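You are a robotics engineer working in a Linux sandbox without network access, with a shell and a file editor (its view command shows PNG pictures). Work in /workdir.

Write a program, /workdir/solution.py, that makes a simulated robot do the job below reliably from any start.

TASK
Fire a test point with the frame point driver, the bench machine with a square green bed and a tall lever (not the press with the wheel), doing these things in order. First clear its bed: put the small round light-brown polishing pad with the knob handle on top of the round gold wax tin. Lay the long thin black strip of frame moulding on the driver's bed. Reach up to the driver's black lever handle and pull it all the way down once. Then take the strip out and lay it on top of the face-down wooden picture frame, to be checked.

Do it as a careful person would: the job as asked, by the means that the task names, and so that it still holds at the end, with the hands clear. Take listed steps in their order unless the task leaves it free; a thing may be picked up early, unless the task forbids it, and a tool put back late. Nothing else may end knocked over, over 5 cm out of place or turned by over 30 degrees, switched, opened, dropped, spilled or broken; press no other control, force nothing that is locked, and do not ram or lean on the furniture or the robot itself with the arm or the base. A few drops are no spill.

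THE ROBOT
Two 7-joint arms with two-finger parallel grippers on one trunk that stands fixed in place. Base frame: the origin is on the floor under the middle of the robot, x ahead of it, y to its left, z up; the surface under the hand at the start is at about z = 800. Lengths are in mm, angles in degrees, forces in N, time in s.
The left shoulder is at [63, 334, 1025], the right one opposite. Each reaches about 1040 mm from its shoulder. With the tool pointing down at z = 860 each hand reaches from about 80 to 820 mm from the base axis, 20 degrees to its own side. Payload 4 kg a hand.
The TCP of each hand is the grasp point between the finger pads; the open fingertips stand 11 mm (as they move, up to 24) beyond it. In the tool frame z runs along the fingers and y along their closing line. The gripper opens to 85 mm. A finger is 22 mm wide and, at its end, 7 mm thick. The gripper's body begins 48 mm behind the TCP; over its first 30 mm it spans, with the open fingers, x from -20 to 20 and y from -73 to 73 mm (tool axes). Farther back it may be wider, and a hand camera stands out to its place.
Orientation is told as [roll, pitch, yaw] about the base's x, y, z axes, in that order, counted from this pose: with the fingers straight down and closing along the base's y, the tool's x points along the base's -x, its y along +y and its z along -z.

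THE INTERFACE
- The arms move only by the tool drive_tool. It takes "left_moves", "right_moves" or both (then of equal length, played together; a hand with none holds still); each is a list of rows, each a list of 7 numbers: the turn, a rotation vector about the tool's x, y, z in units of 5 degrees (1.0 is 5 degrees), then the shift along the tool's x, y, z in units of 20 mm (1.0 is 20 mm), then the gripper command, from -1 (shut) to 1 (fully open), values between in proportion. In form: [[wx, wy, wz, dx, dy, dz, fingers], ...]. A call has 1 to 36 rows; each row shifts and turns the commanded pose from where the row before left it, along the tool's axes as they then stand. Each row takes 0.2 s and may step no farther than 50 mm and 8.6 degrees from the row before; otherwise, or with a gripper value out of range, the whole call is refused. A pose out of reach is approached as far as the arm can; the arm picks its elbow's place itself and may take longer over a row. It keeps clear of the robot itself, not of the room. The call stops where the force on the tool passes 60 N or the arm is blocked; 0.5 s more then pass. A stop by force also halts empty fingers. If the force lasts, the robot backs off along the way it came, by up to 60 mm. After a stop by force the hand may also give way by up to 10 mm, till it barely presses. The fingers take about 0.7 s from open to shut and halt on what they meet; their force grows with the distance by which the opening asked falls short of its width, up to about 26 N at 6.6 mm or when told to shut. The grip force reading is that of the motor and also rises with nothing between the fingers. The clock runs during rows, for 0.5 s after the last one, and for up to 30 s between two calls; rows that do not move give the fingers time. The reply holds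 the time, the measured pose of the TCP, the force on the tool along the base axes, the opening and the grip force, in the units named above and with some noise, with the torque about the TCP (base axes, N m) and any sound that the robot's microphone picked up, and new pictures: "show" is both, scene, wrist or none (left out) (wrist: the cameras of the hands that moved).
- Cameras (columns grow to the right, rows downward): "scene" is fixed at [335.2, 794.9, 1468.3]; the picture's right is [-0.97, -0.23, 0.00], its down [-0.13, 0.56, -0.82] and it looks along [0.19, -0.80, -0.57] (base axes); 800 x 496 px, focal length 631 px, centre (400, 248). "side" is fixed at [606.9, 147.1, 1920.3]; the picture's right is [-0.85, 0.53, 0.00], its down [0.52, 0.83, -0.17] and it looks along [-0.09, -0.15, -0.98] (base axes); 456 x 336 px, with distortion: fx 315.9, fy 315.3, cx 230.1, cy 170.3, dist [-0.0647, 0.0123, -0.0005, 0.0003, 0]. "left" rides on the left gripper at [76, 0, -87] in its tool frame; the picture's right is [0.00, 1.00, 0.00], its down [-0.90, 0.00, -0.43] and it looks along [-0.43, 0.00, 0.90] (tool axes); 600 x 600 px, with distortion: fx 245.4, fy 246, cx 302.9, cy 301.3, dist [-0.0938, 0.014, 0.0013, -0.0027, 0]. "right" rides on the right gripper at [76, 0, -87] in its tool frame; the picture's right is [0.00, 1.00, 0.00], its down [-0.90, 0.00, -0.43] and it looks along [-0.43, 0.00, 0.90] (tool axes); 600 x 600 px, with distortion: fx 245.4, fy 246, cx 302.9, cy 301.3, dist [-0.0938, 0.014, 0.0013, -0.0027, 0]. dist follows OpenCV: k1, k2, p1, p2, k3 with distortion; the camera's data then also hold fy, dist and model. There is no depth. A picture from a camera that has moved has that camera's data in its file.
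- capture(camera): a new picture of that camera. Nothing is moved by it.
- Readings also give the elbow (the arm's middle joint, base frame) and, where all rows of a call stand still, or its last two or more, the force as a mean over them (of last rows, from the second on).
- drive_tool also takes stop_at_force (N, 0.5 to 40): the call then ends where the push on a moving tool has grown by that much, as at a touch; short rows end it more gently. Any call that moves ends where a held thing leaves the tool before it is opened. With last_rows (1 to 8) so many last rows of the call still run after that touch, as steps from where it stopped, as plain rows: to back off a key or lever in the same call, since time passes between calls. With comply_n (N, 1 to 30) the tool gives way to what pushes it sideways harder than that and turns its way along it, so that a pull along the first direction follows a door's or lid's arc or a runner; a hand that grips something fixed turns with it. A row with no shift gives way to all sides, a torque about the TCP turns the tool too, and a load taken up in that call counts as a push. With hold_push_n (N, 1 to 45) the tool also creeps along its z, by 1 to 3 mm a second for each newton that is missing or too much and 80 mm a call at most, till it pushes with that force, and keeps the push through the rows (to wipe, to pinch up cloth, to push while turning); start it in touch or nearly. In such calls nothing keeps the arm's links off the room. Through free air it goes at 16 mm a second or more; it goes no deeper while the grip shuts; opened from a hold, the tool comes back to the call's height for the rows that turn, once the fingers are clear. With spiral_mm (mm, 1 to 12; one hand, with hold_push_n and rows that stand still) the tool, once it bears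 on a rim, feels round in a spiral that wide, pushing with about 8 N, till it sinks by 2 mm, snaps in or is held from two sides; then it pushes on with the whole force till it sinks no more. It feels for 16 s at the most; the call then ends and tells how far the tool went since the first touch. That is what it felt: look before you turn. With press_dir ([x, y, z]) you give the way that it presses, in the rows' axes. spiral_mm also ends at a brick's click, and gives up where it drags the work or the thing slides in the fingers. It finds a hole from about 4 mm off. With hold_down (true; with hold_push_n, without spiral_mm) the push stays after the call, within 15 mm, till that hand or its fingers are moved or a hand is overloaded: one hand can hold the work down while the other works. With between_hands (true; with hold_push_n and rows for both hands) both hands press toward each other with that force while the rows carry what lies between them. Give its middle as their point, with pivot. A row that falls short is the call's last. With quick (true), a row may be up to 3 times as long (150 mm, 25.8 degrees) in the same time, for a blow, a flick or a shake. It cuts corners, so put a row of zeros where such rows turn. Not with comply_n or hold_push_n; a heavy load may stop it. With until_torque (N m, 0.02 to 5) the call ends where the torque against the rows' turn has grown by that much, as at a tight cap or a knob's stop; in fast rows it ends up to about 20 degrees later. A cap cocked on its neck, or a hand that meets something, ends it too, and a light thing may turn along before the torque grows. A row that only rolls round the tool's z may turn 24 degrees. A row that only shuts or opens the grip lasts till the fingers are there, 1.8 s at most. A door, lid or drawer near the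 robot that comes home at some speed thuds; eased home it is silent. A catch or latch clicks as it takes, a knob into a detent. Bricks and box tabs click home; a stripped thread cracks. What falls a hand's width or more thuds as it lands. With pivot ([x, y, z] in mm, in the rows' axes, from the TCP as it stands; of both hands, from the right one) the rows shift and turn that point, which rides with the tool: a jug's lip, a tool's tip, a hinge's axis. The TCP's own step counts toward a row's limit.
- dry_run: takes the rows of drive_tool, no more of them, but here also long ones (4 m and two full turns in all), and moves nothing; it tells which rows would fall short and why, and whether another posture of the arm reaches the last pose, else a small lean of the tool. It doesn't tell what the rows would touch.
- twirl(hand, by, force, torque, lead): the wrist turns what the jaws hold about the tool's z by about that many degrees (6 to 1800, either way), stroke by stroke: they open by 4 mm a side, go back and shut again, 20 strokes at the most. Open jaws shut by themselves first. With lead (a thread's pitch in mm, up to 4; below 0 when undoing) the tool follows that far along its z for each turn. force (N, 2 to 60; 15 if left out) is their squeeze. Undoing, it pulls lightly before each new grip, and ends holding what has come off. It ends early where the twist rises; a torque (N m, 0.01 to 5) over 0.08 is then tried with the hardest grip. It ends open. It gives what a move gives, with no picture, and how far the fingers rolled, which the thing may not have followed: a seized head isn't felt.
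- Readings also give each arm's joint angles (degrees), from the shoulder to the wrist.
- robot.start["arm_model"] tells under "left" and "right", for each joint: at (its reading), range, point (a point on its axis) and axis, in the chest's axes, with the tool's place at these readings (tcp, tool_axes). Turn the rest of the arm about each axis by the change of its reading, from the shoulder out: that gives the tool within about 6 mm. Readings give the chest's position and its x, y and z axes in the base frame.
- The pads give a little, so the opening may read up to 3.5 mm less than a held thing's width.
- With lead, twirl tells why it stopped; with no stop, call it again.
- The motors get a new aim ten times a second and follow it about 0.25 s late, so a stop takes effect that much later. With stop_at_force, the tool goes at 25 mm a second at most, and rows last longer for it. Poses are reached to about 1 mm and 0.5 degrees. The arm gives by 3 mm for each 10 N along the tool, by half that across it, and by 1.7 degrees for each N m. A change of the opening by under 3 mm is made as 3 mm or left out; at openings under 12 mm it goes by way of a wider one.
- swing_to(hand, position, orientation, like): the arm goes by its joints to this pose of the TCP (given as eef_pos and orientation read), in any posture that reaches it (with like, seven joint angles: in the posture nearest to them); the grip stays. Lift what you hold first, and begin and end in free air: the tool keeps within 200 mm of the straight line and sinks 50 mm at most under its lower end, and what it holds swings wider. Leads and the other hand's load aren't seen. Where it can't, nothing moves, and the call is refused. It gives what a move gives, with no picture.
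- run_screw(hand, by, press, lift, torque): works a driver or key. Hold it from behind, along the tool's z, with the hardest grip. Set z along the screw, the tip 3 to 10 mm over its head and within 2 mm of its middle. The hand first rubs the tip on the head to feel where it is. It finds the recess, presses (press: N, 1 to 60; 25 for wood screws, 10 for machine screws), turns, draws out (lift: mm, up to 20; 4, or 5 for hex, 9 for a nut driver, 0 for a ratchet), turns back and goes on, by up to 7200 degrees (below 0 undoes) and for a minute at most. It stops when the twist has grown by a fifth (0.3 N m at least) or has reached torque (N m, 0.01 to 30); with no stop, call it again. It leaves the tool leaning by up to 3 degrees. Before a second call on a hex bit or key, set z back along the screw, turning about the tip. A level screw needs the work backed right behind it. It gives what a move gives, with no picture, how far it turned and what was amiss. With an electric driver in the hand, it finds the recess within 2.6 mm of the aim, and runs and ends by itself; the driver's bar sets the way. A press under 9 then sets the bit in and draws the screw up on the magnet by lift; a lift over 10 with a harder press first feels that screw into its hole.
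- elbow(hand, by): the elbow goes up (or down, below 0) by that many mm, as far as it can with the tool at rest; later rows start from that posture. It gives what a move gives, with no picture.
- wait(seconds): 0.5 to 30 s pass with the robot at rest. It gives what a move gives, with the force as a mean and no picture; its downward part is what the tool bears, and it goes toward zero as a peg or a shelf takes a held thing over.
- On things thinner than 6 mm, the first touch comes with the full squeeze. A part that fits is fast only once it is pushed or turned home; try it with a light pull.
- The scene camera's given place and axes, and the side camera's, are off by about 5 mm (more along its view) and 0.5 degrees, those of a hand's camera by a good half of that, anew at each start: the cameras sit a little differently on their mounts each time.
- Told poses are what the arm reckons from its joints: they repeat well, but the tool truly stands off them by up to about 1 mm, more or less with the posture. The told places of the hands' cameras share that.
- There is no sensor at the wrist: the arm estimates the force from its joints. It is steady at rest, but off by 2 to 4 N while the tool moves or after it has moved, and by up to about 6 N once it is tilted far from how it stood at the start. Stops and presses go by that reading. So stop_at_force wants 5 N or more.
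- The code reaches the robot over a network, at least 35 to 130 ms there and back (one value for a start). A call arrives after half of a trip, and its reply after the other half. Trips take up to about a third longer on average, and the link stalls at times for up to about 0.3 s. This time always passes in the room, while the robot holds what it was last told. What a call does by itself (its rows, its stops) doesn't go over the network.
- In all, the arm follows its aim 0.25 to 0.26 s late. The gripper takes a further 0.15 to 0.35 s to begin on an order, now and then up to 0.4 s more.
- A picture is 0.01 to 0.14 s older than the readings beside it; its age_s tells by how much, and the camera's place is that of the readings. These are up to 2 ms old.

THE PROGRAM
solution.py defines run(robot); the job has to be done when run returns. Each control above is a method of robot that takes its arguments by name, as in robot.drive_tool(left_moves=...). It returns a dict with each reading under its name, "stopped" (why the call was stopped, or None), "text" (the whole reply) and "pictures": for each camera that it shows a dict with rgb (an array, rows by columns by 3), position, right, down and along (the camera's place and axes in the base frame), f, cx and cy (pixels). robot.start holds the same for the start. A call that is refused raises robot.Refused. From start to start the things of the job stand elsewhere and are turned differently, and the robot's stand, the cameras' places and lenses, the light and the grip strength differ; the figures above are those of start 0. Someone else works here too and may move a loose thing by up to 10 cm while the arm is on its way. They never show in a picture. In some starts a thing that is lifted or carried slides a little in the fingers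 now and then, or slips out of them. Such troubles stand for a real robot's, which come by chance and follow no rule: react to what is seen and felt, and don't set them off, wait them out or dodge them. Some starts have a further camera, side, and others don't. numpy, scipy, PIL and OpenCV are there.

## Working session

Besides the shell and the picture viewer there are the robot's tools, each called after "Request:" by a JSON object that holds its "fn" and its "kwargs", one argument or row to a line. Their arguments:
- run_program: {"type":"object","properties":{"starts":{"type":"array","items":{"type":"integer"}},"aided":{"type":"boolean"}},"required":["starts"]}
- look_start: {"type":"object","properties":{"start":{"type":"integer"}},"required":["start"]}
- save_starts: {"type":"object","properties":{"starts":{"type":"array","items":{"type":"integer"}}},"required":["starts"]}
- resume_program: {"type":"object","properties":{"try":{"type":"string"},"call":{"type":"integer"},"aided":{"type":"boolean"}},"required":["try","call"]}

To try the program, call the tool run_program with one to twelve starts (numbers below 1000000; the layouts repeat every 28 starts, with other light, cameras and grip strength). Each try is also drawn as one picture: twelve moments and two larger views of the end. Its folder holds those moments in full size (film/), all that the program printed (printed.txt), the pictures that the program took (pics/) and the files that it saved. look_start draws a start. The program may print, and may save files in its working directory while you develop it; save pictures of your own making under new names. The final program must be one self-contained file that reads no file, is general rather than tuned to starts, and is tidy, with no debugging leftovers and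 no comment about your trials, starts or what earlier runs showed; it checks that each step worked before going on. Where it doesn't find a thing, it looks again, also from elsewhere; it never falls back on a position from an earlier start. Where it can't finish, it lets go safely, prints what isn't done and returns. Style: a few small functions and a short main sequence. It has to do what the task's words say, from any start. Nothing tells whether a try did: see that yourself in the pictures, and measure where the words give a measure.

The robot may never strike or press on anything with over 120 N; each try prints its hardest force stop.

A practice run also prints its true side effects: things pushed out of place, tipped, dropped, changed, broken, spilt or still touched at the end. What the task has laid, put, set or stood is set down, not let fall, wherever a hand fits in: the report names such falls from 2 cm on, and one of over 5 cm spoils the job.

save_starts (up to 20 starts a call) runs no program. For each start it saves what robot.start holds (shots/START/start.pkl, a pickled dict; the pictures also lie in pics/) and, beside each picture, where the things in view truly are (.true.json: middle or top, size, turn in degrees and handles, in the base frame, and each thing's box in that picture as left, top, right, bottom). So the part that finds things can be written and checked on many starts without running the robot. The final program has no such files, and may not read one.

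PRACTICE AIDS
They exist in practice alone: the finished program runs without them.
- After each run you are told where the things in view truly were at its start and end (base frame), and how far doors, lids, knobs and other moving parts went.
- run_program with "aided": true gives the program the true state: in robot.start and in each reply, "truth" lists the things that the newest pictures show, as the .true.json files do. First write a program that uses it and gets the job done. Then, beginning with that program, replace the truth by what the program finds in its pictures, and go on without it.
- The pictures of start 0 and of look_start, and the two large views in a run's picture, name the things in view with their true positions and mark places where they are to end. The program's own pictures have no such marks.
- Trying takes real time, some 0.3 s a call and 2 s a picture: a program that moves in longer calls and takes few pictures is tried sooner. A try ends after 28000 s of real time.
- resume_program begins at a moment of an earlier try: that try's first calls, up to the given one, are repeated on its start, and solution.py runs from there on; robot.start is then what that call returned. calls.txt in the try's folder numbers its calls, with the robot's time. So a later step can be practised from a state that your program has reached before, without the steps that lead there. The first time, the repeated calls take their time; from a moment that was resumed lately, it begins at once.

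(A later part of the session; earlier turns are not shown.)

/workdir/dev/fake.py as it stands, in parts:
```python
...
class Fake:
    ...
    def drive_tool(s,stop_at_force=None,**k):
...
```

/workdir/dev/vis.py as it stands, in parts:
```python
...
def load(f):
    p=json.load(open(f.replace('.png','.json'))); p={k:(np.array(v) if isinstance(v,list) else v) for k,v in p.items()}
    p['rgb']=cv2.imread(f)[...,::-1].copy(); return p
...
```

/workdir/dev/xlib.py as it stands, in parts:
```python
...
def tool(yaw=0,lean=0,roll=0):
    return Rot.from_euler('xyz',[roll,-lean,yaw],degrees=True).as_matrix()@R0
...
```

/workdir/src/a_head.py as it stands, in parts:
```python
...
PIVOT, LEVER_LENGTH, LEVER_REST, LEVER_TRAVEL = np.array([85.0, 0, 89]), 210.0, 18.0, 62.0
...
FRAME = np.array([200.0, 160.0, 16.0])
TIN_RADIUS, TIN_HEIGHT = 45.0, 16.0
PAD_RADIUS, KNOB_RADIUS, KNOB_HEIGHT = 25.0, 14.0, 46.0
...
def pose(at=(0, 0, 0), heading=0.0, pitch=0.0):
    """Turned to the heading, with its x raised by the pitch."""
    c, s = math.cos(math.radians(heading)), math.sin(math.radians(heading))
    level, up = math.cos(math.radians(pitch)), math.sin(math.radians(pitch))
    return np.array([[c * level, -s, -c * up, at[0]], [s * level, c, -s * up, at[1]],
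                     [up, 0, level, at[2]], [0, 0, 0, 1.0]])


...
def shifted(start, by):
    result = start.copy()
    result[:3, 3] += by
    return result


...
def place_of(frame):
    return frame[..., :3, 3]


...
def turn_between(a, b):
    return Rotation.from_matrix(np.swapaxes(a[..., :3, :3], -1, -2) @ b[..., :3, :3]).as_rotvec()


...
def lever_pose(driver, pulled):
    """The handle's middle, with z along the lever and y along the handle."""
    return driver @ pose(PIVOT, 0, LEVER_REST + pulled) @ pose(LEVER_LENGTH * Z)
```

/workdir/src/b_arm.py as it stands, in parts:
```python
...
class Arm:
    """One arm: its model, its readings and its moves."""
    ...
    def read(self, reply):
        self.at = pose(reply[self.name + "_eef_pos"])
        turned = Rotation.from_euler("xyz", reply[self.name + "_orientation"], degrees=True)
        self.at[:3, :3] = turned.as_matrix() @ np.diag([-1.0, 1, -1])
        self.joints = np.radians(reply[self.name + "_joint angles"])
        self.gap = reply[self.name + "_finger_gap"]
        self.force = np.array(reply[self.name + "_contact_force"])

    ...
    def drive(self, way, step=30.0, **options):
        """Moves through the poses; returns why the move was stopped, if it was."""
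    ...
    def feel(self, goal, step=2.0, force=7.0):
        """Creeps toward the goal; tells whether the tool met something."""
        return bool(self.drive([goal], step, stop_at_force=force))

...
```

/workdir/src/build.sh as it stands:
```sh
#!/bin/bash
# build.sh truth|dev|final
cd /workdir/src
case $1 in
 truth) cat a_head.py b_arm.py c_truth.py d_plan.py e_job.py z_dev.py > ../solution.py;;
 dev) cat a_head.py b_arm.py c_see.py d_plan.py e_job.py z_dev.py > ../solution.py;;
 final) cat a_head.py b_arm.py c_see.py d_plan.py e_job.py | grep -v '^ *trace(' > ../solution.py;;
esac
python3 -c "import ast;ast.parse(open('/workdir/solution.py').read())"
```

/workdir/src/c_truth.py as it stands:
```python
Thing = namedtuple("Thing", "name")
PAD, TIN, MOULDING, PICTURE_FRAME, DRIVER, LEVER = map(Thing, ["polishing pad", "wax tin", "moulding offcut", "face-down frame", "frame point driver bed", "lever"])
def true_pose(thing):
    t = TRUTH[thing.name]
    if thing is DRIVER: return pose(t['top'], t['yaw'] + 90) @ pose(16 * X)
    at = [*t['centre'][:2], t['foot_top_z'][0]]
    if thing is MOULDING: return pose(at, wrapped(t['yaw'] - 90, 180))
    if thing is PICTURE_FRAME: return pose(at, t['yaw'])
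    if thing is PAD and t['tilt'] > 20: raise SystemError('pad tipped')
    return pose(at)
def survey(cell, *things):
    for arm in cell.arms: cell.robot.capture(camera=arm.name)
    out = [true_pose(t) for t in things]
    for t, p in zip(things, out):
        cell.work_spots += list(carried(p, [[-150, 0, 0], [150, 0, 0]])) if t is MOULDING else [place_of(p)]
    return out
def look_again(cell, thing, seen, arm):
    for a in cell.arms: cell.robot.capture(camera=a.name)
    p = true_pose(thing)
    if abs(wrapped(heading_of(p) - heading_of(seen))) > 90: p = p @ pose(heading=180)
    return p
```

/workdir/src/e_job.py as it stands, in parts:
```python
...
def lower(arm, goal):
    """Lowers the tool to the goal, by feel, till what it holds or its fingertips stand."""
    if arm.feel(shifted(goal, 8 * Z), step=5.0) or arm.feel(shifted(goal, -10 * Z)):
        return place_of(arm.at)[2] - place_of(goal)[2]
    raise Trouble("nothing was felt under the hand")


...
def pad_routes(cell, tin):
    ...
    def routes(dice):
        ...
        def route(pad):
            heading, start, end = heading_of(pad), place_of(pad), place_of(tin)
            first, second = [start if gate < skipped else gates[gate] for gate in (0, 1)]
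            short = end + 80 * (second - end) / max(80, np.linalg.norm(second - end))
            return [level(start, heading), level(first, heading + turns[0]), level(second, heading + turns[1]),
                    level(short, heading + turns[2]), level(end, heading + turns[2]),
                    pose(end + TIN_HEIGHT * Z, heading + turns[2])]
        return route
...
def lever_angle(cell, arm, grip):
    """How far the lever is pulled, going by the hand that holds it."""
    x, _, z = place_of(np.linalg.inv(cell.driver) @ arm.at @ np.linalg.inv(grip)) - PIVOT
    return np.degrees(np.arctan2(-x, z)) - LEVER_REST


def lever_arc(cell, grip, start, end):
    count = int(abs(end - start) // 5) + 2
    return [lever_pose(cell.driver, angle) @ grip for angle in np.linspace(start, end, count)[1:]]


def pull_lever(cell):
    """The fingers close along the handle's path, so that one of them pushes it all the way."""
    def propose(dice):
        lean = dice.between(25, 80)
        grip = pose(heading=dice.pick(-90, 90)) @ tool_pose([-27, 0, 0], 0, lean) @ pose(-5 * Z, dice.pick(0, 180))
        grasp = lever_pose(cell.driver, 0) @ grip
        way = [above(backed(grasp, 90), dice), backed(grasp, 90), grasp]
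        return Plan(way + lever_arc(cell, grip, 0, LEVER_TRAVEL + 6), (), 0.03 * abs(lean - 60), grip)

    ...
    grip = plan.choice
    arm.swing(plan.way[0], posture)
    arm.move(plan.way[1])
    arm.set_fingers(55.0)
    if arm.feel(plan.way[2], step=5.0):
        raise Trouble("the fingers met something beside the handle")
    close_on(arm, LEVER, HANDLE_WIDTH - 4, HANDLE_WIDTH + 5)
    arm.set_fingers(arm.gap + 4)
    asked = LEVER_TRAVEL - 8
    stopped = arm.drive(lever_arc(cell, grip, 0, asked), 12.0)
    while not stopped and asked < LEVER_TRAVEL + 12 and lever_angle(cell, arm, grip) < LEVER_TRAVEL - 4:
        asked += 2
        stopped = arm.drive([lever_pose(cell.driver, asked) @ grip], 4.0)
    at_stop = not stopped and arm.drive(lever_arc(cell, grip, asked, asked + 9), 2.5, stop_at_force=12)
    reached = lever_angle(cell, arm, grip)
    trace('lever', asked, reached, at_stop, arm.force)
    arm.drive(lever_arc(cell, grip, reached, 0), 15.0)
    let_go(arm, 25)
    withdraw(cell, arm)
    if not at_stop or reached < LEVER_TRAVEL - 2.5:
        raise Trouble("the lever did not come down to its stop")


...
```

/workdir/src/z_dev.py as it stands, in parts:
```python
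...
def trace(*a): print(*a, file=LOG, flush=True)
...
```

View /workdir/runs/009_start1/film.png

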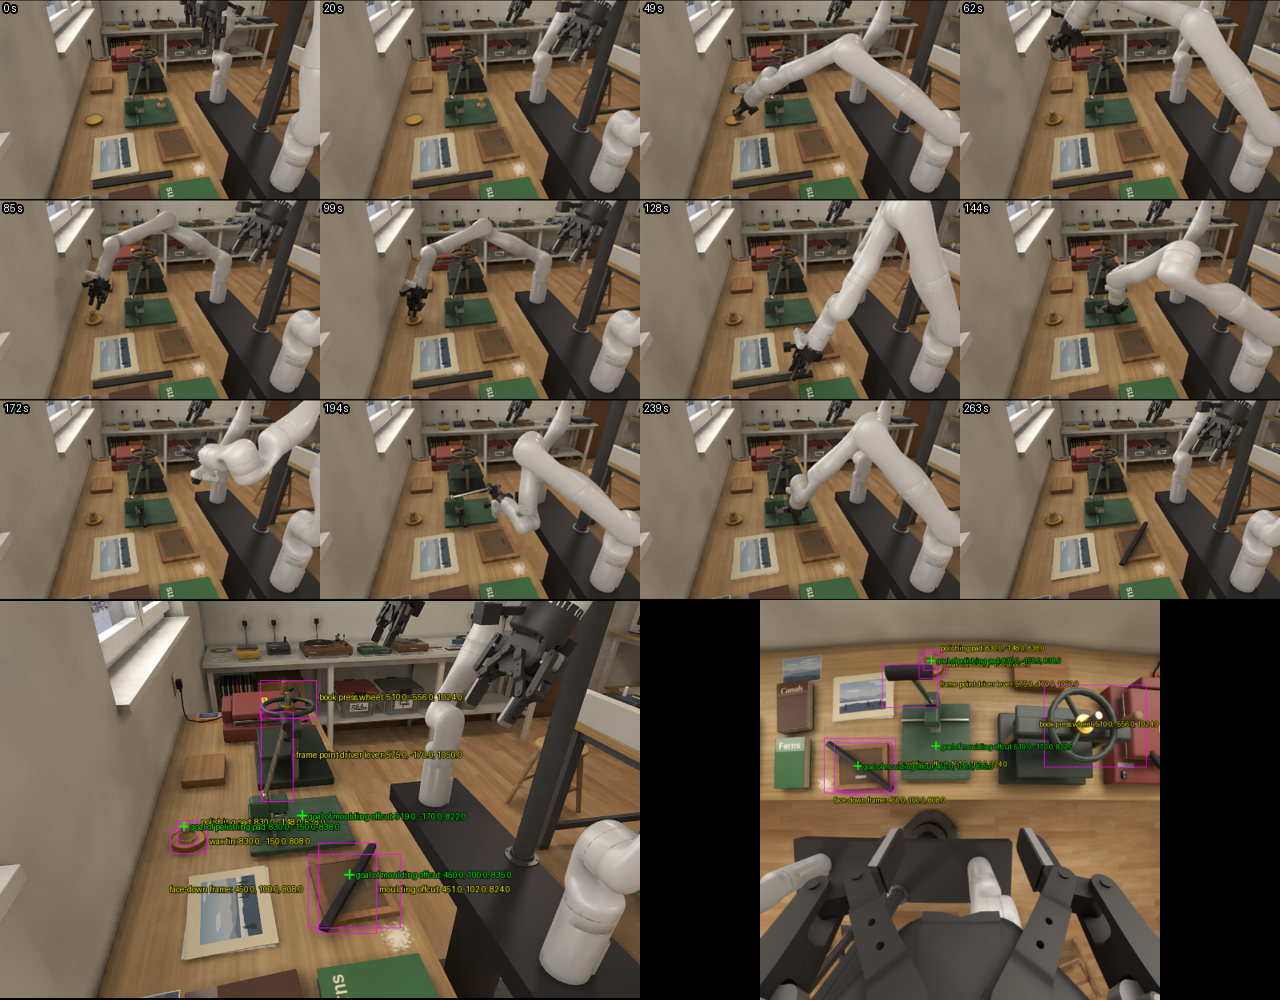

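```bash
cd /workdir/runs; grep -n "clear_bed" 009_start1/log.txt | grep -v shot | cut -c1-200 | sed 's/clear_bed>//' | head -22; grep "lever" 009_start15/log.txt | cut -c1-220 | sed 's/pull_lever>//'
```

```text
11:32.3 approach>swing left [483.9, -123.0, 1220.2] [0.1, 43.3, 103.7] q [12, 21, -34, 66, -13, 59, 39] F [-1.2, 2.9, -1.1] gap 85.1  
12:34.9 approach>move left [444.3, -133.3, 940.1] [0.1, 43.3, 103.6] q [9, 36, -41, 106, -17, 9, 55] F [1.1, 3.9, 0.2] gap 85.1  
15:36.2 set_fingers left [444.2, -133.1, 940.3] [0.2, 43.3, 103.7] q [9, 36, -41, 106, -17, 9, 55] F [1.1, 3.2, 0.1] gap 60.4  
16:37.2 move left [452.9, -170.3, 899.9] [0.2, 43.3, 103.7] q [16, 42, -36, 102, -16, 5, 54] F [1.7, 3.0, 0.1] gap 60.4  
17:39.6 feel left [460.1, -198.9, 867.0] [0.2, 43.3, 103.7] q [21, 47, -34, 98, -15, 3, 53] F [1.0, 4.7, 1.9] gap 60.4  
18:41.0 close_on>set_fingers left [459.9, -198.7, 867.4] [0.2, 43.2, 103.7] q [21, 47, -34, 98, -15, 3, 53] F [1.1, 4.8, 2.1] gap 28.5  
19:43.3 move left [459.9, -199.9, 895.6] [0.2, 43.2, 103.7] q [21, 44, -33, 97, -16, 7, 52] F [1.0, 2.5, -0.1] gap 28.5  
20:49.0 move left [786.1, -85.3, 896.1] [-0.3, 43.5, 137.5] q [24, 56, -3, 60, -23, 23, 35] F [0.3, 2.8, -1.9] gap 28.5  
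23:50.8 set_on>move left [830.3, -150.3, 895.9] [-0.2, 43.2, 137.6] q [29, 68, 5, 32, -21, 38, 24] F [0.5, 2.8, -1.1] gap 28.5  
26:52.8 set_on>lower>feel left [830.3, -150.5, 869.4] [-0.1, 43.1, 137.6] q [29, 69, 4, 33, -21, 35, 25] F [2.2, 2.4, -2.5] gap 28.5  
27:55.2 set_on>lower>feel left [831.0, -150.9, 858.1] [-0.4, 43.5, 137.5] q [29, 70, 3, 34, -21, 33, 26] F [0.6, 3.6, 3.5] gap 28.5  
36:79.5 approach>swing right [577.9, -72.5, 1220.4] [0.1, 27.1, -144.4] q [6, 21, -29, 57, 8, 76, 3] F [1.4, 1.2, -3.3] gap 85.1  
37:82.7 approach>move right [795.0, -176.1, 947.7] [-0.1, 27.4, -144.4] q [-3, 51, -25, 54, 9, 52, 22] F [-0.5, 2.1, -2.1] gap 85.1  
40:84.3 set_fingers right [794.8, -176.1, 947.2] [-0.1, 27.5, -144.5] q [-3, 51, -25, 54, 9, 51, 22] F [-0.3, 1.5, -2.0] gap 60.4  
41:85.4 move right [814.4, -161.7, 898.4] [-0.1, 27.5, -144.5] q [-1, 57, -24, 51, 10, 48, 22] F [1.1, 1.0, -3.4] gap 60.4  
42:87.8 feel right [831.6, -149.1, 857.8] [-0.1, 27.4, -144.5] q [0, 62, -23, 47, 10, 47, 22] F [-0.4, 1.0, -1.3] gap 60.0  
43:89.2 close_on>set_fingers right [831.7, -148.9, 859.1] [-0.1, 27.5, -144.4] q [0, 62, -23, 47, 10, 47, 22] F [0.7, 0.7, -0.4] gap 28.5  
44:91.7 move right [831.8, -149.2, 896.0] [-0.1, 27.4, -144.4] q [0, 60, -23, 44, 10, 52, 22] F [3.0, 0.0, -1.8] gap 28.5  
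45:93.6 move right [831.9, -150.0, 895.0] [0.1, 27.4, -142.6] q [0, 60, -24, 44, 10, 52, 24] F [0.3, 0.5, -2.9] gap 28.5  
48:94.7 set_on>move right [830.6, -148.2, 895.3] [0.1, 27.4, -142.6] q [0, 60, -24, 44, 10, 52, 24] F [0.4, 0.8, -3.6] gap 28.5  
51:96.6 set_on>lower>feel right [830.5, -148.2, 868.4] [0.0, 27.3, -142.6] q [0, 62, -24, 46, 10, 49, 24] F [0.6, 0.4, -3.3] gap 28.5  
52:99.2 set_on>lower>feel right [831.5, -147.9, 859.0] [0.0, 27.6, -142.6] q [0, 62, -24, 47, 10, 47, 25] F [0.6, 1.3, -1.7] gap 28.5 stopped in row 9 (right hand): the force on the tool cha
130.4 swing left [388.9, -58.0, 1219.8] [27.8, -48.7, -111.7] q [5, 0, -22, 98, -50, 52, -86] F [-1.6, 0.2, 1.2] gap 85.0  
132.8 move left [586.7, -218.3, 1167.0] [27.8, -48.7, -111.8] q [24, 36, -17, 57, -31, 47, -102] F [1.4, 0.1, 0.1] gap 85.0  
134.1 set_fingers left [586.8, -218.3, 1166.0] [27.7, -48.7, -111.7] q [24, 36, -17, 57, -31, 47, -102] F [0.5, 0.8, -0.4] gap 55.3  
138.3 feel left [604.2, -289.1, 1114.0] [27.7, -48.6, -111.7] q [32, 46, -14, 48, -29, 44, -105] F [0.4, 0.1, 0.2] gap 55.3  
140.2 close_on>set_fingers left [604.1, -289.0, 1113.8] [27.7, -48.7, -111.6] q [32, 46, -14, 48, -29, 44, -105] F [-1.1, 0.7, 0.2] gap 24.1  
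141.7 set_fingers left [604.4, -288.8, 1114.1] [27.7, -48.7, -111.6] q [32, 46, -14, 48, -29, 44, -105] F [0.3, -0.4, 0.5] gap 28.0  
146.6 pull_lever left [468.7, -288.8, 984.4] [79.6, -14.0, -140.6] q [37, 51, -32, 107, -11, -57, -74] F [1.4, 2.4, 7.8] gap 29.0  
147.6 pull_lever left [466.4, -288.6, 977.9] [80.9, -12.6, -141.1] q [38, 52, -31, 108, -10, -60, -74] F [1.4, 2.3, 8.0] gap 29.0  
148.6 pull_lever left [464.6, -288.6, 970.9] [82.2, -10.9, -141.2] q [39, 54, -30, 108, -9, -63, -73] F [0.7, 2.9, 7.8] gap 29.0  
149.6 pull_lever left [462.5, -288.9, 963.9] [83.4, -9.5, -141.3] q [40, 55, -30, 108, -8, -66, -72] F [0.8, 3.5, 8.2] gap 29.0  
150.5 pull_lever left [461.0, -288.9, 956.5] [84.9, -7.7, -141.7] q [40, 57, -28, 108, -7, -70, -71] F [1.0, 2.8, 8.8] gap 29.0  
153.4 pull_lever left [461.2, -289.2, 951.3] [89.3, -2.7, -141.7] q [43, 60, -26, 108, -4, -77, -69] F [3.5, 2.1, 9.1] gap 29.0 stopped in row 11 (left hand): the force on the tool changed by as much as  ['heard: thud']
lever 62.0 60.780746900835325 stopped in row 11 (left hand): the force on the tool changed by as much as was asked; the commanded pose now lies on the row's line, as far along as the tool got [3.5 2.1 9.1]
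159.3 pull_lever left [604.9, -292.3, 1103.5] [26.1, -48.1, -110.9] q [34, 47, -8, 46, -35, 47, -103] F [0.9, 2.2, 0.9] gap 28.3  
160.7 let_go>set_fingers left [604.9, -292.3, 1104.0] [26.2, -48.1, -110.4] q [34, 47, -7, 47, -35, 46, -103] F [0.2, 2.0, 0.1] gap 53.2  
161.8 let_go>move left [597.1, -257.5, 1130.6] [26.1, -48.1, -110.4] q [31, 42, -8, 52, -36, 47, -102] F [1.2, -0.3, 0.7] gap 53.2  
163.8 withdraw>move left [600.3, -248.2, 1209.8] [26.0, -48.0, -110.3] q [33, 42, -5, 37, -32, 61, -111] F [-0.6, -0.4, -1.0] gap 53.2  
164.9 withdraw>set_fingers left [600.1, -247.5, 1211.0] [26.1, -48.1, -110.4] q [32, 42, -5, 37, -33, 61, -111] F [-0.4, 0.3, -1.0] gap 85.0  
170.5 withdraw>swing left [300.1, 260.3, 1269.8] [-0.1, 24.8, -180.0] q [5, -22, -10, 85, 2, 92, -15] F [-0.7, 0.8, 0.0] gap 85.0  
```

```bash
cd /workdir/runs; grep "pull_lever \|^lever" 009_start1/log.txt | cut -c1-150; grep -v shot 009_start1/log.txt | grep "load_strip" | sed 's/load_strip>//; s/q \[[^]]*\]//; s/stopped in row/ROW/' | cut -c1-140 | sed -n '4,18p'; ls 009_start1; ls -la 009_start1/shots.pkl; grep -n "lever" -A12 ../dev/e4.py | head -5; ls
```

```text
188.4 pull_lever left [420.7, -138.6, 979.8] [86.2, -17.2, -165.3] q [24, 47, -8, 128, -133, 78, 73] F [4.2, 5.8, 7.2] gap 29.3  
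189.4 pull_lever left [418.6, -138.8, 973.3] [86.7, -15.3, -165.7] q [24, 48, -7, 128, -133, 80, 76] F [2.0, 5.6, 8.6] gap 29.3  
190.4 pull_lever left [416.8, -138.8, 967.0] [87.2, -13.4, -165.7] q [25, 50, -7, 128, -133, 82, 79] F [3.3, 6.1, 8.0] gap 29.3  
191.3 pull_lever left [414.6, -138.6, 959.0] [87.8, -11.3, -165.8] q [25, 52, -6, 128, -133, 84, 82] F [4.0, 6.9, 8.9] gap 29.3  
194.2 pull_lever left [412.9, -138.8, 946.3] [89.5, -5.1, -166.0] q [27, 55, -5, 128, -134, 89, 90] F [1.3, 8.4, 7.1] gap 29.3 stopped in row 11 (left
lever 60.0 62.18664517653622 stopped in row 11 (left hand): the force on the tool changed by as much as was asked; the commanded pose now lies on the 
200.1 pull_lever left [555.1, -140.7, 1107.6] [50.9, -67.2, -139.1] q [12, 36, -11, 89, -87, 56, -39] F [0.6, 4.7, 1.6] gap 28.5  
126.5 fetch_strip>move left [556.9, 261.0, 852.8] [0.0, 29.4, 179.8]  F [0.2, 1.6, -0.4] gap 38.0  
127.3 fetch_strip>move left [571.6, 261.0, 847.3] [0.1, 29.4, 179.8]  F [-1.1, 0.4, -1.1] gap 38.0  
128.5 fetch_strip>lower>feel left [571.2, 260.7, 835.4] [0.1, 29.4, 179.8]  F [0.3, 2.0, -2.3] gap 38.0  
130.7 fetch_strip>lower>feel left [571.2, 260.5, 825.1] [0.0, 29.4, 179.8]  F [0.1, 1.6, -1.5] gap 38.0 ROW 8 (left hand): the force on the 
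131.5 fetch_strip>move left [571.1, 260.6, 826.0] [0.1, 29.4, 179.8]  F [0.6, 2.0, -2.5] gap 38.0  
132.8 fetch_strip>close_on>set_fingers left [571.2, 260.8, 826.3] [0.0, 29.5, 179.8]  F [0.7, 1.4, -3.2] gap 22.0  
135.0 fetch_strip>move left [571.1, 260.9, 829.4] [0.1, 29.4, 179.8]  F [1.0, 1.9, -4.7] gap 22.0  
136.2 fetch_strip>move left [570.5, 260.9, 877.2] [0.1, 29.3, 179.8]  F [-0.1, 0.0, -3.4] gap 22.0  
142.2 fetch_strip>move left [515.4, -91.5, 876.3] [-0.2, 29.2, 89.7]  F [1.0, 4.7, -2.3] gap 22.0  
143.7 lower>feel left [514.9, -91.0, 856.6] [-0.2, 29.3, 89.7]  F [0.2, 2.2, -0.8] gap 22.0  
145.8 lower>feel left [515.0, -91.1, 848.7] [-0.2, 29.4, 89.7]  F [-0.6, 3.0, 0.3] gap 22.0 ROW 8 (left hand): the force on the tool changed
146.6 move left [515.0, -91.1, 852.4] [-0.2, 29.2, 89.7]  F [0.6, 2.7, -0.9] gap 22.0  
149.6 feel left [572.2, -90.9, 852.2] [-0.2, 29.2, 90.1]  F [0.6, 2.0, -3.2] gap 22.0  
151.0 feel left [572.7, -91.0, 848.5] [-0.3, 29.4, 90.1]  F [1.6, 3.0, 0.9] gap 22.0  
152.6 let_go>set_fingers left [572.1, -91.1, 848.4] [-0.2, 29.4, 90.1]  F [-0.6, 1.9, -4.6] gap 28.9  
calls.txt
film
film.png
log.txt
pics
printed.txt
shots.pkl
solution.py
-rw-r--r-- 1 agent agent 19933018 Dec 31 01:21 009_start1/shots.pkl
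003_start0
004_start0
005_start0
006_start0
007_start0
008_start1
008_start2
008_start3
009_start1
009_start15
```

```bash
cd /workdir/runs; grep -n " 15[0-3]\.\| 14[89]\." 009_start15/calls.txt | cut -c1-150; cat ../src/a_head.py ../src/b_arm.py > ../solution.py; cat >> ../solution.py <<'EOF'
def run(robot):
    import pickle
    st = pickle.load(open('/workdir/shots/15/start.pkl','rb')); robot.start.setdefault('arm_model', st['arm_model'])
    arm = Arm(robot, 'left'); arm.opening = 28.1
    drv = pose([585, -320, 822])
    start = 59.4
    grip = np.linalg.inv(lever_pose(drv, start)) @ arm.at
    for a in np.arange(start + 1.5, start + 16, 1.5):
        goal = lever_pose(drv, a) @ grip
        last = arm.aim
        shift = last[:3, :3].T @ (place_of(goal) - place_of(last))
        row = np.r_[np.degrees(turn_between(last, goal)) / 5, shift / 20, 2*28.1/85-1].tolist()
        r = robot.drive_tool(left_moves=[row], show='scene'); arm.read(r); arm.aim = goal
        t = {t['name']: t for t in r['truth']}
        print(round(a,1), r['left_eef_pos'], r['left_contact_force'], r['left_finger_gap'], {k: v for k, v in t.get('frame point driver lever', {}).items() if k in ('moves','centre')}, 'thud' in r['text'], r['stopped'])
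        if np.linalg.norm(arm.force) > 38: break
EOF
```

```text
71:71 148.6 s drive_tool
72:72 149.6 s drive_tool
73:73 150.5 s drive_tool
74:74 153.4 s drive_tool
```

Request:
{"fn": "resume_program", "kwargs": {
  "try": "009_start15",
  "call": 73,
  "aided": true
}}

```text
start 15: the program ran to its end; ended at 160 s after 10 calls; force stops 0; side effects: point driver lever is still touched; picture: runs/010_start15/film.png
truly, at the start (base frame, mm): polishing pad middle [510.0, -350.0, 847.0], turned 90.0 degrees; wax tin middle [880.0, -300.0, 808.0], turned 90.0 degrees; moulding offcut middle [698.0, 111.0, 808.0], turned 90.0 degrees; frame point driver bed top [569.0, -320.0, 822.0], turned -90.0 degrees; frame point driver lever middle [625.0, -320.0, 1050.0], turned to -0.0 degrees (shut 0.0, open 62.0); face-down frame middle [500.0, -50.0, 808.0], turned -88.0 degrees; bag sealer arm middle [574.0, 488.0, 959.0], turned to -0.0 degrees (shut 0.0, open 28.0); bag sealer power switch middle [500.0, 442.0, 870.0], turned to -7.0 degrees (shut -7.0, open 7.0); warped book middle [520.0, 230.0, 815.0], turned -90.0 degrees; bag sealer middle [580.0, 530.0, 847.0], turned -90.0 degrees
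truly, at the end (base frame, mm): polishing pad middle [879.0, -301.0, 838.0], turned 124.0 degrees; wax tin middle [880.0, -300.0, 808.0], turned 90.0 degrees; moulding offcut middle [623.0, -321.0, 830.0], turned 0.0 degrees; frame point driver bed top [569.0, -320.0, 822.0], turned -90.0 degrees; frame point driver lever middle [526.0, -320.0, 936.0], turned to 62.0 degrees (shut 0.0, open 62.0); face-down frame middle [500.0, -50.0, 808.0], turned -88.0 degrees; frame point driver middle [585.0, -320.0, 852.0], turned -90.0 degrees; frame point driver ram middle [632.0, -320.0, 849.0], slid to 14.3 (shut 0.0, open 30.0); print on board middle [770.0, -40.0, 804.0], turned -87.0 degrees; heat-glue mounting board middle [770.0, -40.0, 801.0], turned -90.0 degrees; book press platen middle [560.0, -700.0, 902.0], slid to -0.0 (shut 0.0, open 60.0); book press middle [560.0, -700.0, 902.0], turned -90.0 degrees; book press wheel middle [560.0, -706.0, 1024.0], turned to 0.0 degrees (shut 0.0, open 1800.0)
truly, parts that move: frame point driver lever turns from 0 (shut) to 62 (open) degrees: -0 at the start, -0 to 62 on the way, 62 at the end; bag sealer arm turns from 0 (shut) to 28 (open) degrees: -0 at the start, -0 to -0 on the way, -0 at the end; bag sealer power switch turns from -7 (shut) to 7 (open) degrees: -7 at the start, -7 to -7 on the way, -7 at the end; book press wheel turns from 0 (shut) to 1800 (open) degrees: 0 at the start, 0 to 0 on the way, 0 at the end; frame point driver ram slides from 0 (shut) to 30 (open) mm: -0 at the start, -0 to 14.3 on the way, 14.3 at the end; book press platen slides from 0 (shut) to 60 (open) mm: -0 at the start, -0 to -0 on the way, -0 at the end
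60.9 [459.8, -289.0, 951.2] [1.5, 1.9, 8.4] 29.0 {'centre': [527.0, -320.0, 941.0], 'moves': 'turns'} True None
62.4 [459.0, -288.9, 945.7] [2.8, 2.4, 9.3] 29.0 {'centre': [526.0, -320.0, 937.0], 'moves': 'turns'} False None
63.9 [459.0, -289.2, 944.7] [3.3, 2.4, 12.8] 29.7 {'centre': [526.0, -320.0, 936.0], 'moves': 'turns'} False None
65.4 [459.5, -289.1, 944.1] [3.9, 3.4, 18.0] 30.4 {'centre': [526.0, -320.0, 936.0], 'moves': 'turns'} False None
66.9 [459.9, -289.2, 943.6] [4.1, 4.7, 24.1] 31.1 {'centre': [526.0, -320.0, 936.0], 'moves': 'turns'} False None
68.4 [460.4, -289.4, 942.8] [4.5, 4.7, 28.3] 31.8 {'centre': [526.0, -320.0, 936.0], 'moves': 'turns'} False None
69.9 [461.0, -289.8, 942.3] [4.6, 4.2, 33.1] 32.5 {'centre': [526.0, -320.0, 936.0], 'moves': 'turns'} False None
71.4 [462.5, -289.3, 949.8] [1.0, 3.9, 7.4] 29.7 {'centre': [527.0, -320.0, 940.0], 'moves': 'turns'} False stopped in row 1 (left hand): the arm was blocked (hand on something outside); the commanded pose is now the measured one
72.9 [461.8, -289.6, 944.4] [0.8, 5.4, 9.9] 29.7 {'centre': [526.0, -320.0, 936.0], 'moves': 'turns'} False None
74.4 [462.5, -289.6, 943.8] [-1.4, 7.8, 16.0] 30.4 {'centre': [526.0, -320.0, 936.0], 'moves': 'turns'} False None
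```

```bash
cd /workdir/src; python3 - <<'EOF'
p='/workdir/src/e_job.py'; s=open(p).read()
def rep(a,b,new):
    global s
    s=s[:s.index(a)]+new+s[s.index(b):]
rep("    asked = LEVER_TRAVEL - 8\n","    arm.drive(lever_arc(cell, grip, reached, 0)","""    down = press_to_stop(cell, arm, grip)
    reached = lever_angle(cell, arm, grip)
""")
s=s.replace("if not at_stop or reached < LEVER_TRAVEL - 2.5:","if not down:")
s=s.replace("def pull_lever(cell):",'''def press_to_stop(cell, arm, grip):
    """Pulls the lever, the last part in short steps; tells whether it came to rest on its stop."""
    arm.drive(lever_arc(cell, grip, 0, LEVER_TRAVEL - 6), 12.0)
    angles = [lever_angle(cell, arm, grip)]
    for asked in LEVER_TRAVEL + np.arange(-4.5, 18, 1.5):
        arm.drive([lever_pose(cell.driver, asked) @ grip], 12.0)
        angles.append(lever_angle(cell, arm, grip))
        trace('lever', asked, angles[-1])
        if min(angles[-3:]) > LEVER_TRAVEL - 4 and len(angles) > 2 and np.ptp(angles[-3:]) < 1.1:
            return True
        if np.linalg.norm(arm.force) > 50:
            break
    return False


def pull_lever(cell):''')
s=s.replace("arm.feel(shifted(goal, -10 * Z))","arm.feel(shifted(goal, -15 * Z))")
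s=s.replace("pose(end + TIN_HEIGHT * Z, heading","pose(end + TIN_TOP * Z, heading")
open(p,'w').write(s)
p='/workdir/src/a_head.py'; s=open(p).read()
s=s.replace("TIN_RADIUS, TIN_HEIGHT = 45.0, 16.0","TIN_RADIUS, TIN_HEIGHT, TIN_TOP = 45.0, 16.0, 13.0")
open(p,'w').write(s)
EOF
./build.sh truth
```

```text
(no output)
```

Request:
{"fn": "run_program", "kwargs": {
  "starts": [0,3,4,5,6,8],
  "aided": true
}}

```text
start 0: the program ran to its end; ended at 217 s after 113 calls; force stops 0; side effects: none; picture: runs/011_start0/film.png
truly, at the start (base frame, mm): polishing pad middle [460.0, -150.0, 847.0], turned 90.0 degrees; wax tin middle [830.0, -100.0, 808.0], turned 90.0 degrees; moulding offcut middle [648.0, 311.0, 808.0], turned 90.0 degrees; frame point driver bed top [519.0, -120.0, 822.0], turned -90.0 degrees; frame point driver lever middle [575.0, -120.0, 1050.0], turned to -0.0 degrees (shut 0.0, open 62.0); face-down frame middle [450.0, 150.0, 808.0], turned -88.0 degrees
truly, at the end (base frame, mm): polishing pad middle [831.0, -99.0, 838.0], turned 116.0 degrees; wax tin middle [830.0, -100.0, 808.0], turned 90.0 degrees; moulding offcut middle [450.0, 149.0, 824.0], turned -37.0 degrees; frame point driver bed top [519.0, -120.0, 822.0], turned -90.0 degrees; frame point driver lever middle [575.0, -120.0, 1050.0], turned to -0.0 degrees (shut 0.0, open 62.0); face-down frame middle [450.0, 150.0, 808.0], turned -88.0 degrees; book press wheel middle [510.0, -507.0, 1024.0], turned to 0.0 degrees (shut 0.0, open 1800.0)
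truly, parts that move: frame point driver lever turns from 0 (shut) to 62 (open) degrees: -0 at the start, -0 to 62 on the way, -0 at the end; book press wheel turns from 0 (shut) to 1800 (open) degrees: 0 at the start, 0 to 0 on the way, 0 at the end; frame point driver ram slides from 0 (shut) to 30 (open) mm: -0 at the start, -0 to 14.3 on the way, -0 at the end; book press platen slides from 0 (shut) to 60 (open) mm: -0 at the start, -0 to -0 on the way, -0 at the end; bag sealer power switch turns from -7 (shut) to 7 (open) degrees: -7 at the start, -7 to -7 on the way, -7 at the end; bag sealer arm turns from 0 (shut) to 28 (open) degrees: -0 at the start, -0 to -0 on the way, -0 at the end
Done.

start 3: the program ran to its end; ended at 369 s after 189 calls; force stops 0; side effects: none; picture: runs/011_start3/film.png
truly, at the start (base frame, mm): polishing pad middle [410.0, -250.0, 847.0], turned 90.0 degrees; wax tin middle [780.0, -200.0, 808.0], turned 90.0 degrees; moulding offcut middle [598.0, 211.0, 808.0], turned 90.0 degrees; frame point driver bed top [469.0, -220.0, 822.0], turned -90.0 degrees; frame point driver lever middle [525.0, -220.0, 1050.0], turned to -0.0 degrees (shut 0.0, open 62.0); face-down frame middle [400.0, 50.0, 808.0], turned -88.0 degrees
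truly, at the end (base frame, mm): polishing pad middle [780.0, -199.0, 838.0], turned 112.0 degrees; wax tin middle [780.0, -200.0, 808.0], turned 90.0 degrees; moulding offcut middle [400.0, 51.0, 824.0], turned 144.0 degrees; frame point driver bed top [469.0, -220.0, 822.0], turned -90.0 degrees; frame point driver lever middle [525.0, -220.0, 1050.0], turned to -0.0 degrees (shut 0.0, open 62.0); face-down frame middle [400.0, 50.0, 808.0], turned -88.0 degrees
truly, parts that move: frame point driver lever turns from 0 (shut) to 62 (open) degrees: -0 at the start, -0 to 62 on the way, -0 at the end; book press wheel turns from 0 (shut) to 1800 (open) degrees: 0 at the start, 0 to 0 on the way, 0 at the end; frame point driver ram slides from 0 (shut) to 30 (open) mm: -0 at the start, -0 to 14.3 on the way, -0 at the end; book press platen slides from 0 (shut) to 60 (open) mm: -0 at the start, -0 to -0 on the way, -0 at the end; bag sealer power switch turns from -7 (shut) to 7 (open) degrees: -7 at the start, -7 to -7 on the way, -7 at the end; bag sealer arm turns from 0 (shut) to 28 (open) degrees: -0 at the start, -0 to -0 on the way, -0 at the end
load_strip: the thing slipped out of the fingers
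load_strip: no clear way was found
unload_strip: the thing slipped out of the fingers
unload_strip: the fingers met something beside the strip
Done.

start 4: the program ran to its end; ended at 225 s after 112 calls; force stops 0; side effects: none; picture: runs/011_start4/film.png
truly, at the start (base frame, mm): polishing pad middle [460.0, -300.0, 847.0], turned 90.0 degrees; wax tin middle [830.0, -250.0, 808.0], turned 90.0 degrees; moulding offcut middle [648.0, 161.0, 808.0], turned 90.0 degrees; frame point driver bed top [519.0, -270.0, 822.0], turned -90.0 degrees; frame point driver lever middle [575.0, -270.0, 1050.0], turned to -0.0 degrees (shut 0.0, open 62.0); face-down frame middle [450.0, 0.0, 808.0], turned -88.0 degrees; bag sealer arm middle [524.0, 538.0, 959.0], turned to -0.0 degrees (shut 0.0, open 28.0); bag sealer power switch middle [450.0, 492.0, 870.0], turned to -7.0 degrees (shut -7.0, open 7.0); warped book middle [470.0, 280.0, 815.0], turned -90.0 degrees; bag sealer middle [530.0, 580.0, 847.0], turned -90.0 degrees; warped book middle [690.0, 280.0, 815.0], turned -86.0 degrees
truly, at the end (base frame, mm): polishing pad middle [830.0, -248.0, 838.0], turned 66.0 degrees; wax tin middle [830.0, -250.0, 808.0], turned 90.0 degrees; moulding offcut middle [450.0, 1.0, 824.0], turned -35.0 degrees; frame point driver bed top [519.0, -270.0, 822.0], turned -90.0 degrees; frame point driver lever middle [575.0, -270.0, 1050.0], turned to -0.0 degrees (shut 0.0, open 62.0); face-down frame middle [450.0, 0.0, 808.0], turned -88.0 degrees
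truly, parts that move: frame point driver lever turns from 0 (shut) to 62 (open) degrees: -0 at the start, -0 to 62 on the way, -0 at the end; bag sealer arm turns from 0 (shut) to 28 (open) degrees: -0 at the start, -0 to -0 on the way, -0 at the end; bag sealer power switch turns from -7 (shut) to 7 (open) degrees: -7 at the start, -7 to -7 on the way, -7 at the end; frame point driver ram slides from 0 (shut) to 30 (open) mm: -0 at the start, -0 to 14.3 on the way, -0 at the end; book press platen slides from 0 (shut) to 60 (open) mm: -0 at the start, -0 to -0 on the way, -0 at the end; book press wheel turns from 0 (shut) to 1800 (open) degrees: 0 at the start, 0 to 0 on the way, 0 at the end
Done.

start 5: the program ran to its end; ended at 262 s after 126 calls; force stops 0; side effects: none; picture: runs/011_start5/film.png
truly, at the start (base frame, mm): polishing pad middle [510.0, -300.0, 847.0], turned 90.0 degrees; wax tin middle [880.0, -250.0, 808.0], turned 90.0 degrees; moulding offcut middle [698.0, 161.0, 808.0], turned 90.0 degrees; frame point driver bed top [569.0, -270.0, 822.0], turned -90.0 degrees; frame point driver lever middle [625.0, -270.0, 1050.0], turned to -0.0 degrees (shut 0.0, open 62.0); face-down frame middle [500.0, 0.0, 808.0], turned -88.0 degrees; bag sealer power switch middle [500.0, 492.0, 870.0], turned to -7.0 degrees (shut -7.0, open 7.0); bag sealer arm middle [574.0, 538.0, 959.0], turned to -0.0 degrees (shut 0.0, open 28.0); warped book middle [520.0, 280.0, 815.0], turned -90.0 degrees; bag sealer middle [580.0, 580.0, 847.0], turned -90.0 degrees
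truly, at the end (base frame, mm): polishing pad middle [879.0, -252.0, 838.0], turned 139.0 degrees; wax tin middle [880.0, -250.0, 808.0], turned 90.0 degrees; moulding offcut middle [500.0, -1.0, 824.0], turned 43.0 degrees; frame point driver bed top [569.0, -270.0, 822.0], turned -90.0 degrees; frame point driver lever middle [625.0, -270.0, 1050.0], turned to -0.0 degrees (shut 0.0, open 62.0); face-down frame middle [500.0, 0.0, 808.0], turned -88.0 degrees
truly, parts that move: frame point driver lever turns from 0 (shut) to 62 (open) degrees: -0 at the start, -0 to 62 on the way, -0 at the end; bag sealer power switch turns from -7 (shut) to 7 (open) degrees: -7 at the start, -7 to -7 on the way, -7 at the end; bag sealer arm turns from 0 (shut) to 28 (open) degrees: -0 at the start, -0 to -0 on the way, -0 at the end; frame point driver ram slides from 0 (shut) to 30 (open) mm: -0 at the start, -0 to 14.3 on the way, -0 at the end; book press platen slides from 0 (shut) to 60 (open) mm: -0 at the start, -0 to -0 on the way, -0 at the end; book press wheel turns from 0 (shut) to 1800 (open) degrees: 0 at the start, 0 to 0 on the way, 0 at the end
load_strip: the fingers met something beside the strip
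Done.

start 6: the program ran to its end; ended at 300 s after 143 calls; force stops 0; side effects: none; picture: runs/011_start6/film.png
truly, at the start (base frame, mm): polishing pad middle [410.0, -200.0, 847.0], turned 90.0 degrees; wax tin middle [780.0, -150.0, 808.0], turned 90.0 degrees; moulding offcut middle [598.0, 261.0, 808.0], turned 90.0 degrees; frame point driver bed top [469.0, -170.0, 822.0], turned -90.0 degrees; frame point driver lever middle [525.0, -170.0, 1050.0], turned to -0.0 degrees (shut 0.0, open 62.0); face-down frame middle [400.0, 100.0, 808.0], turned -88.0 degrees; frame point driver ram middle [532.0, -170.0, 863.0], slid to -0.0 (shut 0.0, open 30.0)
truly, at the end (base frame, mm): polishing pad middle [780.0, -150.0, 838.0], turned 93.0 degrees; wax tin middle [780.0, -150.0, 808.0], turned 90.0 degrees; moulding offcut middle [401.0, 100.0, 824.0], turned -34.0 degrees; frame point driver bed top [469.0, -170.0, 822.0], turned -90.0 degrees; frame point driver lever middle [525.0, -170.0, 1050.0], turned to -0.0 degrees (shut 0.0, open 62.0); face-down frame middle [400.0, 100.0, 808.0], turned -88.0 degrees; book press wheel middle [460.0, -557.0, 1024.0], turned to 0.0 degrees (shut 0.0, open 1800.0)
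truly, parts that move: frame point driver lever turns from 0 (shut) to 62 (open) degrees: -0 at the start, -0 to 62 on the way, -0 at the end; frame point driver ram slides from 0 (shut) to 30 (open) mm: -0 at the start, -0 to 14.3 on the way, -0 at the end; book press wheel turns from 0 (shut) to 1800 (open) degrees: 0 at the start, 0 to 0 on the way, 0 at the end; book press platen slides from 0 (shut) to 60 (open) mm: -0 at the start, -0 to -0 on the way, -0 at the end; bag sealer power switch turns from -7 (shut) to 7 (open) degrees: -7 at the start, -7 to -7 on the way, -7 at the end; bag sealer arm turns from 0 (shut) to 28 (open) degrees: -0 at the start, -0 to -0 on the way, -0 at the end
clear_bed: the fingers missed the polishing pad
clear_bed: no clear way was found
Done.

start 8: the program ran to its end; ended at 300 s after 151 calls; force stops 0; side effects: none; picture: runs/011_start8/film.png
truly, at the start (base frame, mm): polishing pad middle [360.0, -250.0, 847.0], turned 90.0 degrees; wax tin middle [730.0, -200.0, 808.0], turned 90.0 degrees; moulding offcut middle [548.0, 211.0, 808.0], turned 90.0 degrees; frame point driver bed top [419.0, -220.0, 822.0], turned -90.0 degrees; frame point driver lever middle [475.0, -220.0, 1050.0], turned to -0.0 degrees (shut 0.0, open 62.0); face-down frame middle [350.0, 50.0, 808.0], turned -88.0 degrees; frame point driver ram middle [482.0, -220.0, 863.0], slid to -0.0 (shut 0.0, open 30.0)
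truly, at the end (base frame, mm): polishing pad middle [730.0, -201.0, 838.0], turned 107.0 degrees; wax tin middle [730.0, -200.0, 808.0], turned 90.0 degrees; moulding offcut middle [349.0, 49.0, 824.0], turned -34.0 degrees; frame point driver bed top [419.0, -220.0, 822.0], turned -90.0 degrees; frame point driver lever middle [475.0, -220.0, 1050.0], turned to -0.0 degrees (shut 0.0, open 62.0); face-down frame middle [350.0, 50.0, 808.0], turned -88.0 degrees; book press wheel middle [410.0, -607.0, 1024.0], turned to 0.0 degrees (shut 0.0, open 1800.0); frame point driver ram middle [482.0, -220.0, 863.0], slid to -0.0 (shut 0.0, open 30.0)
truly, parts that move: frame point driver lever turns from 0 (shut) to 62 (open) degrees: -0 at the start, -0 to 62 on the way, -0 at the end; frame point driver ram slides from 0 (shut) to 30 (open) mm: -0 at the start, -0 to 14.3 on the way, -0 at the end; book press wheel turns from 0 (shut) to 1800 (open) degrees: 0 at the start, 0 to 0 on the way, 0 at the end; book press platen slides from 0 (shut) to 60 (open) mm: -0 at the start, -0 to -0 on the way, -0 at the end; bag sealer power switch turns from -7 (shut) to 7 (open) degrees: -7 at the start, -7 to -7 on the way, -7 at the end; bag sealer arm turns from 0 (shut) to 28 (open) degrees: -0 at the start, -0 to -0 on the way, -0 at the end
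load_strip: the fingers met something beside the strip
pull_lever: it found no way there; nothing moved
Done.
```

```bash
cd /workdir; cat > dev/track.py <<'EOF'
import pickle,sys,numpy as np
for r in sys.argv[1:]:
    D=pickle.load(open(f'/workdir/runs/{r}/shots.pkl','rb')); last={}; print(r)
    for i,s in enumerate(D['shots']):
        for n in ('polishing pad','wax tin','moulding offcut','face-down frame','frame point driver bed'):
            t=s['truth'].get(n)
            if not t: continue
            v=np.r_[t.get('centre',t.get('top')),t['yaw'],t.get('tilt',0)]
            if n in last and np.abs(v-last[n]).max()>2.5 and 'set_on' not in s['who'] or n in last and n in('wax tin','face-down frame') and np.abs(v-last[n]).max()>2.5: print('  ',i,s['state']['time_s'],s['who'][-45:],n,v.round().astype(int).tolist())
            if 'set_on' not in s['who'] or n in('wax tin','face-down frame'): last[n]=v
EOF
cat > dev/lg.sh <<'EOF'
#!/bin/bash
# lg.sh run t0 t1
awk -v a=$2 -v b=$3 '$1+0>=a && $1+0<=b && $1!="shot"' /workdir/runs/$1/log.txt | sed -E 's/(clear_bed|load_strip|unload_strip|fetch_strip)>//g; s/q \[[^]]*\]//; s/stopped in row/ROW/; s/\((left|right) hand\): //; s/, / /g; s/the force on the tool.*changed.*/touch/' | cut -c1-${4:-170}
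EOF
chmod +x dev/lg.sh; python3 dev/track.py 011_start3 011_start5 011_start6 011_start8
```

```text
011_start3
   12 65.5 clear_bed>survey polishing pad [780, -199, 838, 112, 0]
   26 191.8 load_strip>survey moulding offcut [523, -218, 830, 0, 0]
   32 287.2 unload_strip>survey moulding offcut [452, -65, 828, 156, 177]
   44 368.5 unload_strip>survey moulding offcut [400, 51, 824, 144, 180]
011_start5
   12 70.8 clear_bed>survey polishing pad [879, -252, 838, 139, 0]
   18 101.5 load_strip>survey moulding offcut [646, 185, 808, 90, 0]
   22 164.4 load_strip>survey moulding offcut [622, -269, 830, 0, 0]
   32 262.1 unload_strip>survey moulding offcut [500, -1, 824, 43, 0]
011_start6
   8 50.1 clear_bed>survey polishing pad [479, -223, 847, 95, 0]
   20 132.3 clear_bed>survey polishing pad [780, -150, 838, 93, 0]
   26 195.3 load_strip>survey moulding offcut [521, -170, 830, 0, 0]
   36 299.8 unload_strip>survey moulding offcut [401, 100, 824, -34, 0]
011_start8
   12 67.8 clear_bed>survey polishing pad [730, -201, 838, 107, 0]
   18 95.5 load_strip>survey moulding offcut [496, 224, 808, 91, 0]
   22 151.3 load_strip>survey moulding offcut [471, -220, 830, 0, 0]
   32 300.0 unload_strip>survey moulding offcut [349, 49, 824, -34, 0]
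```

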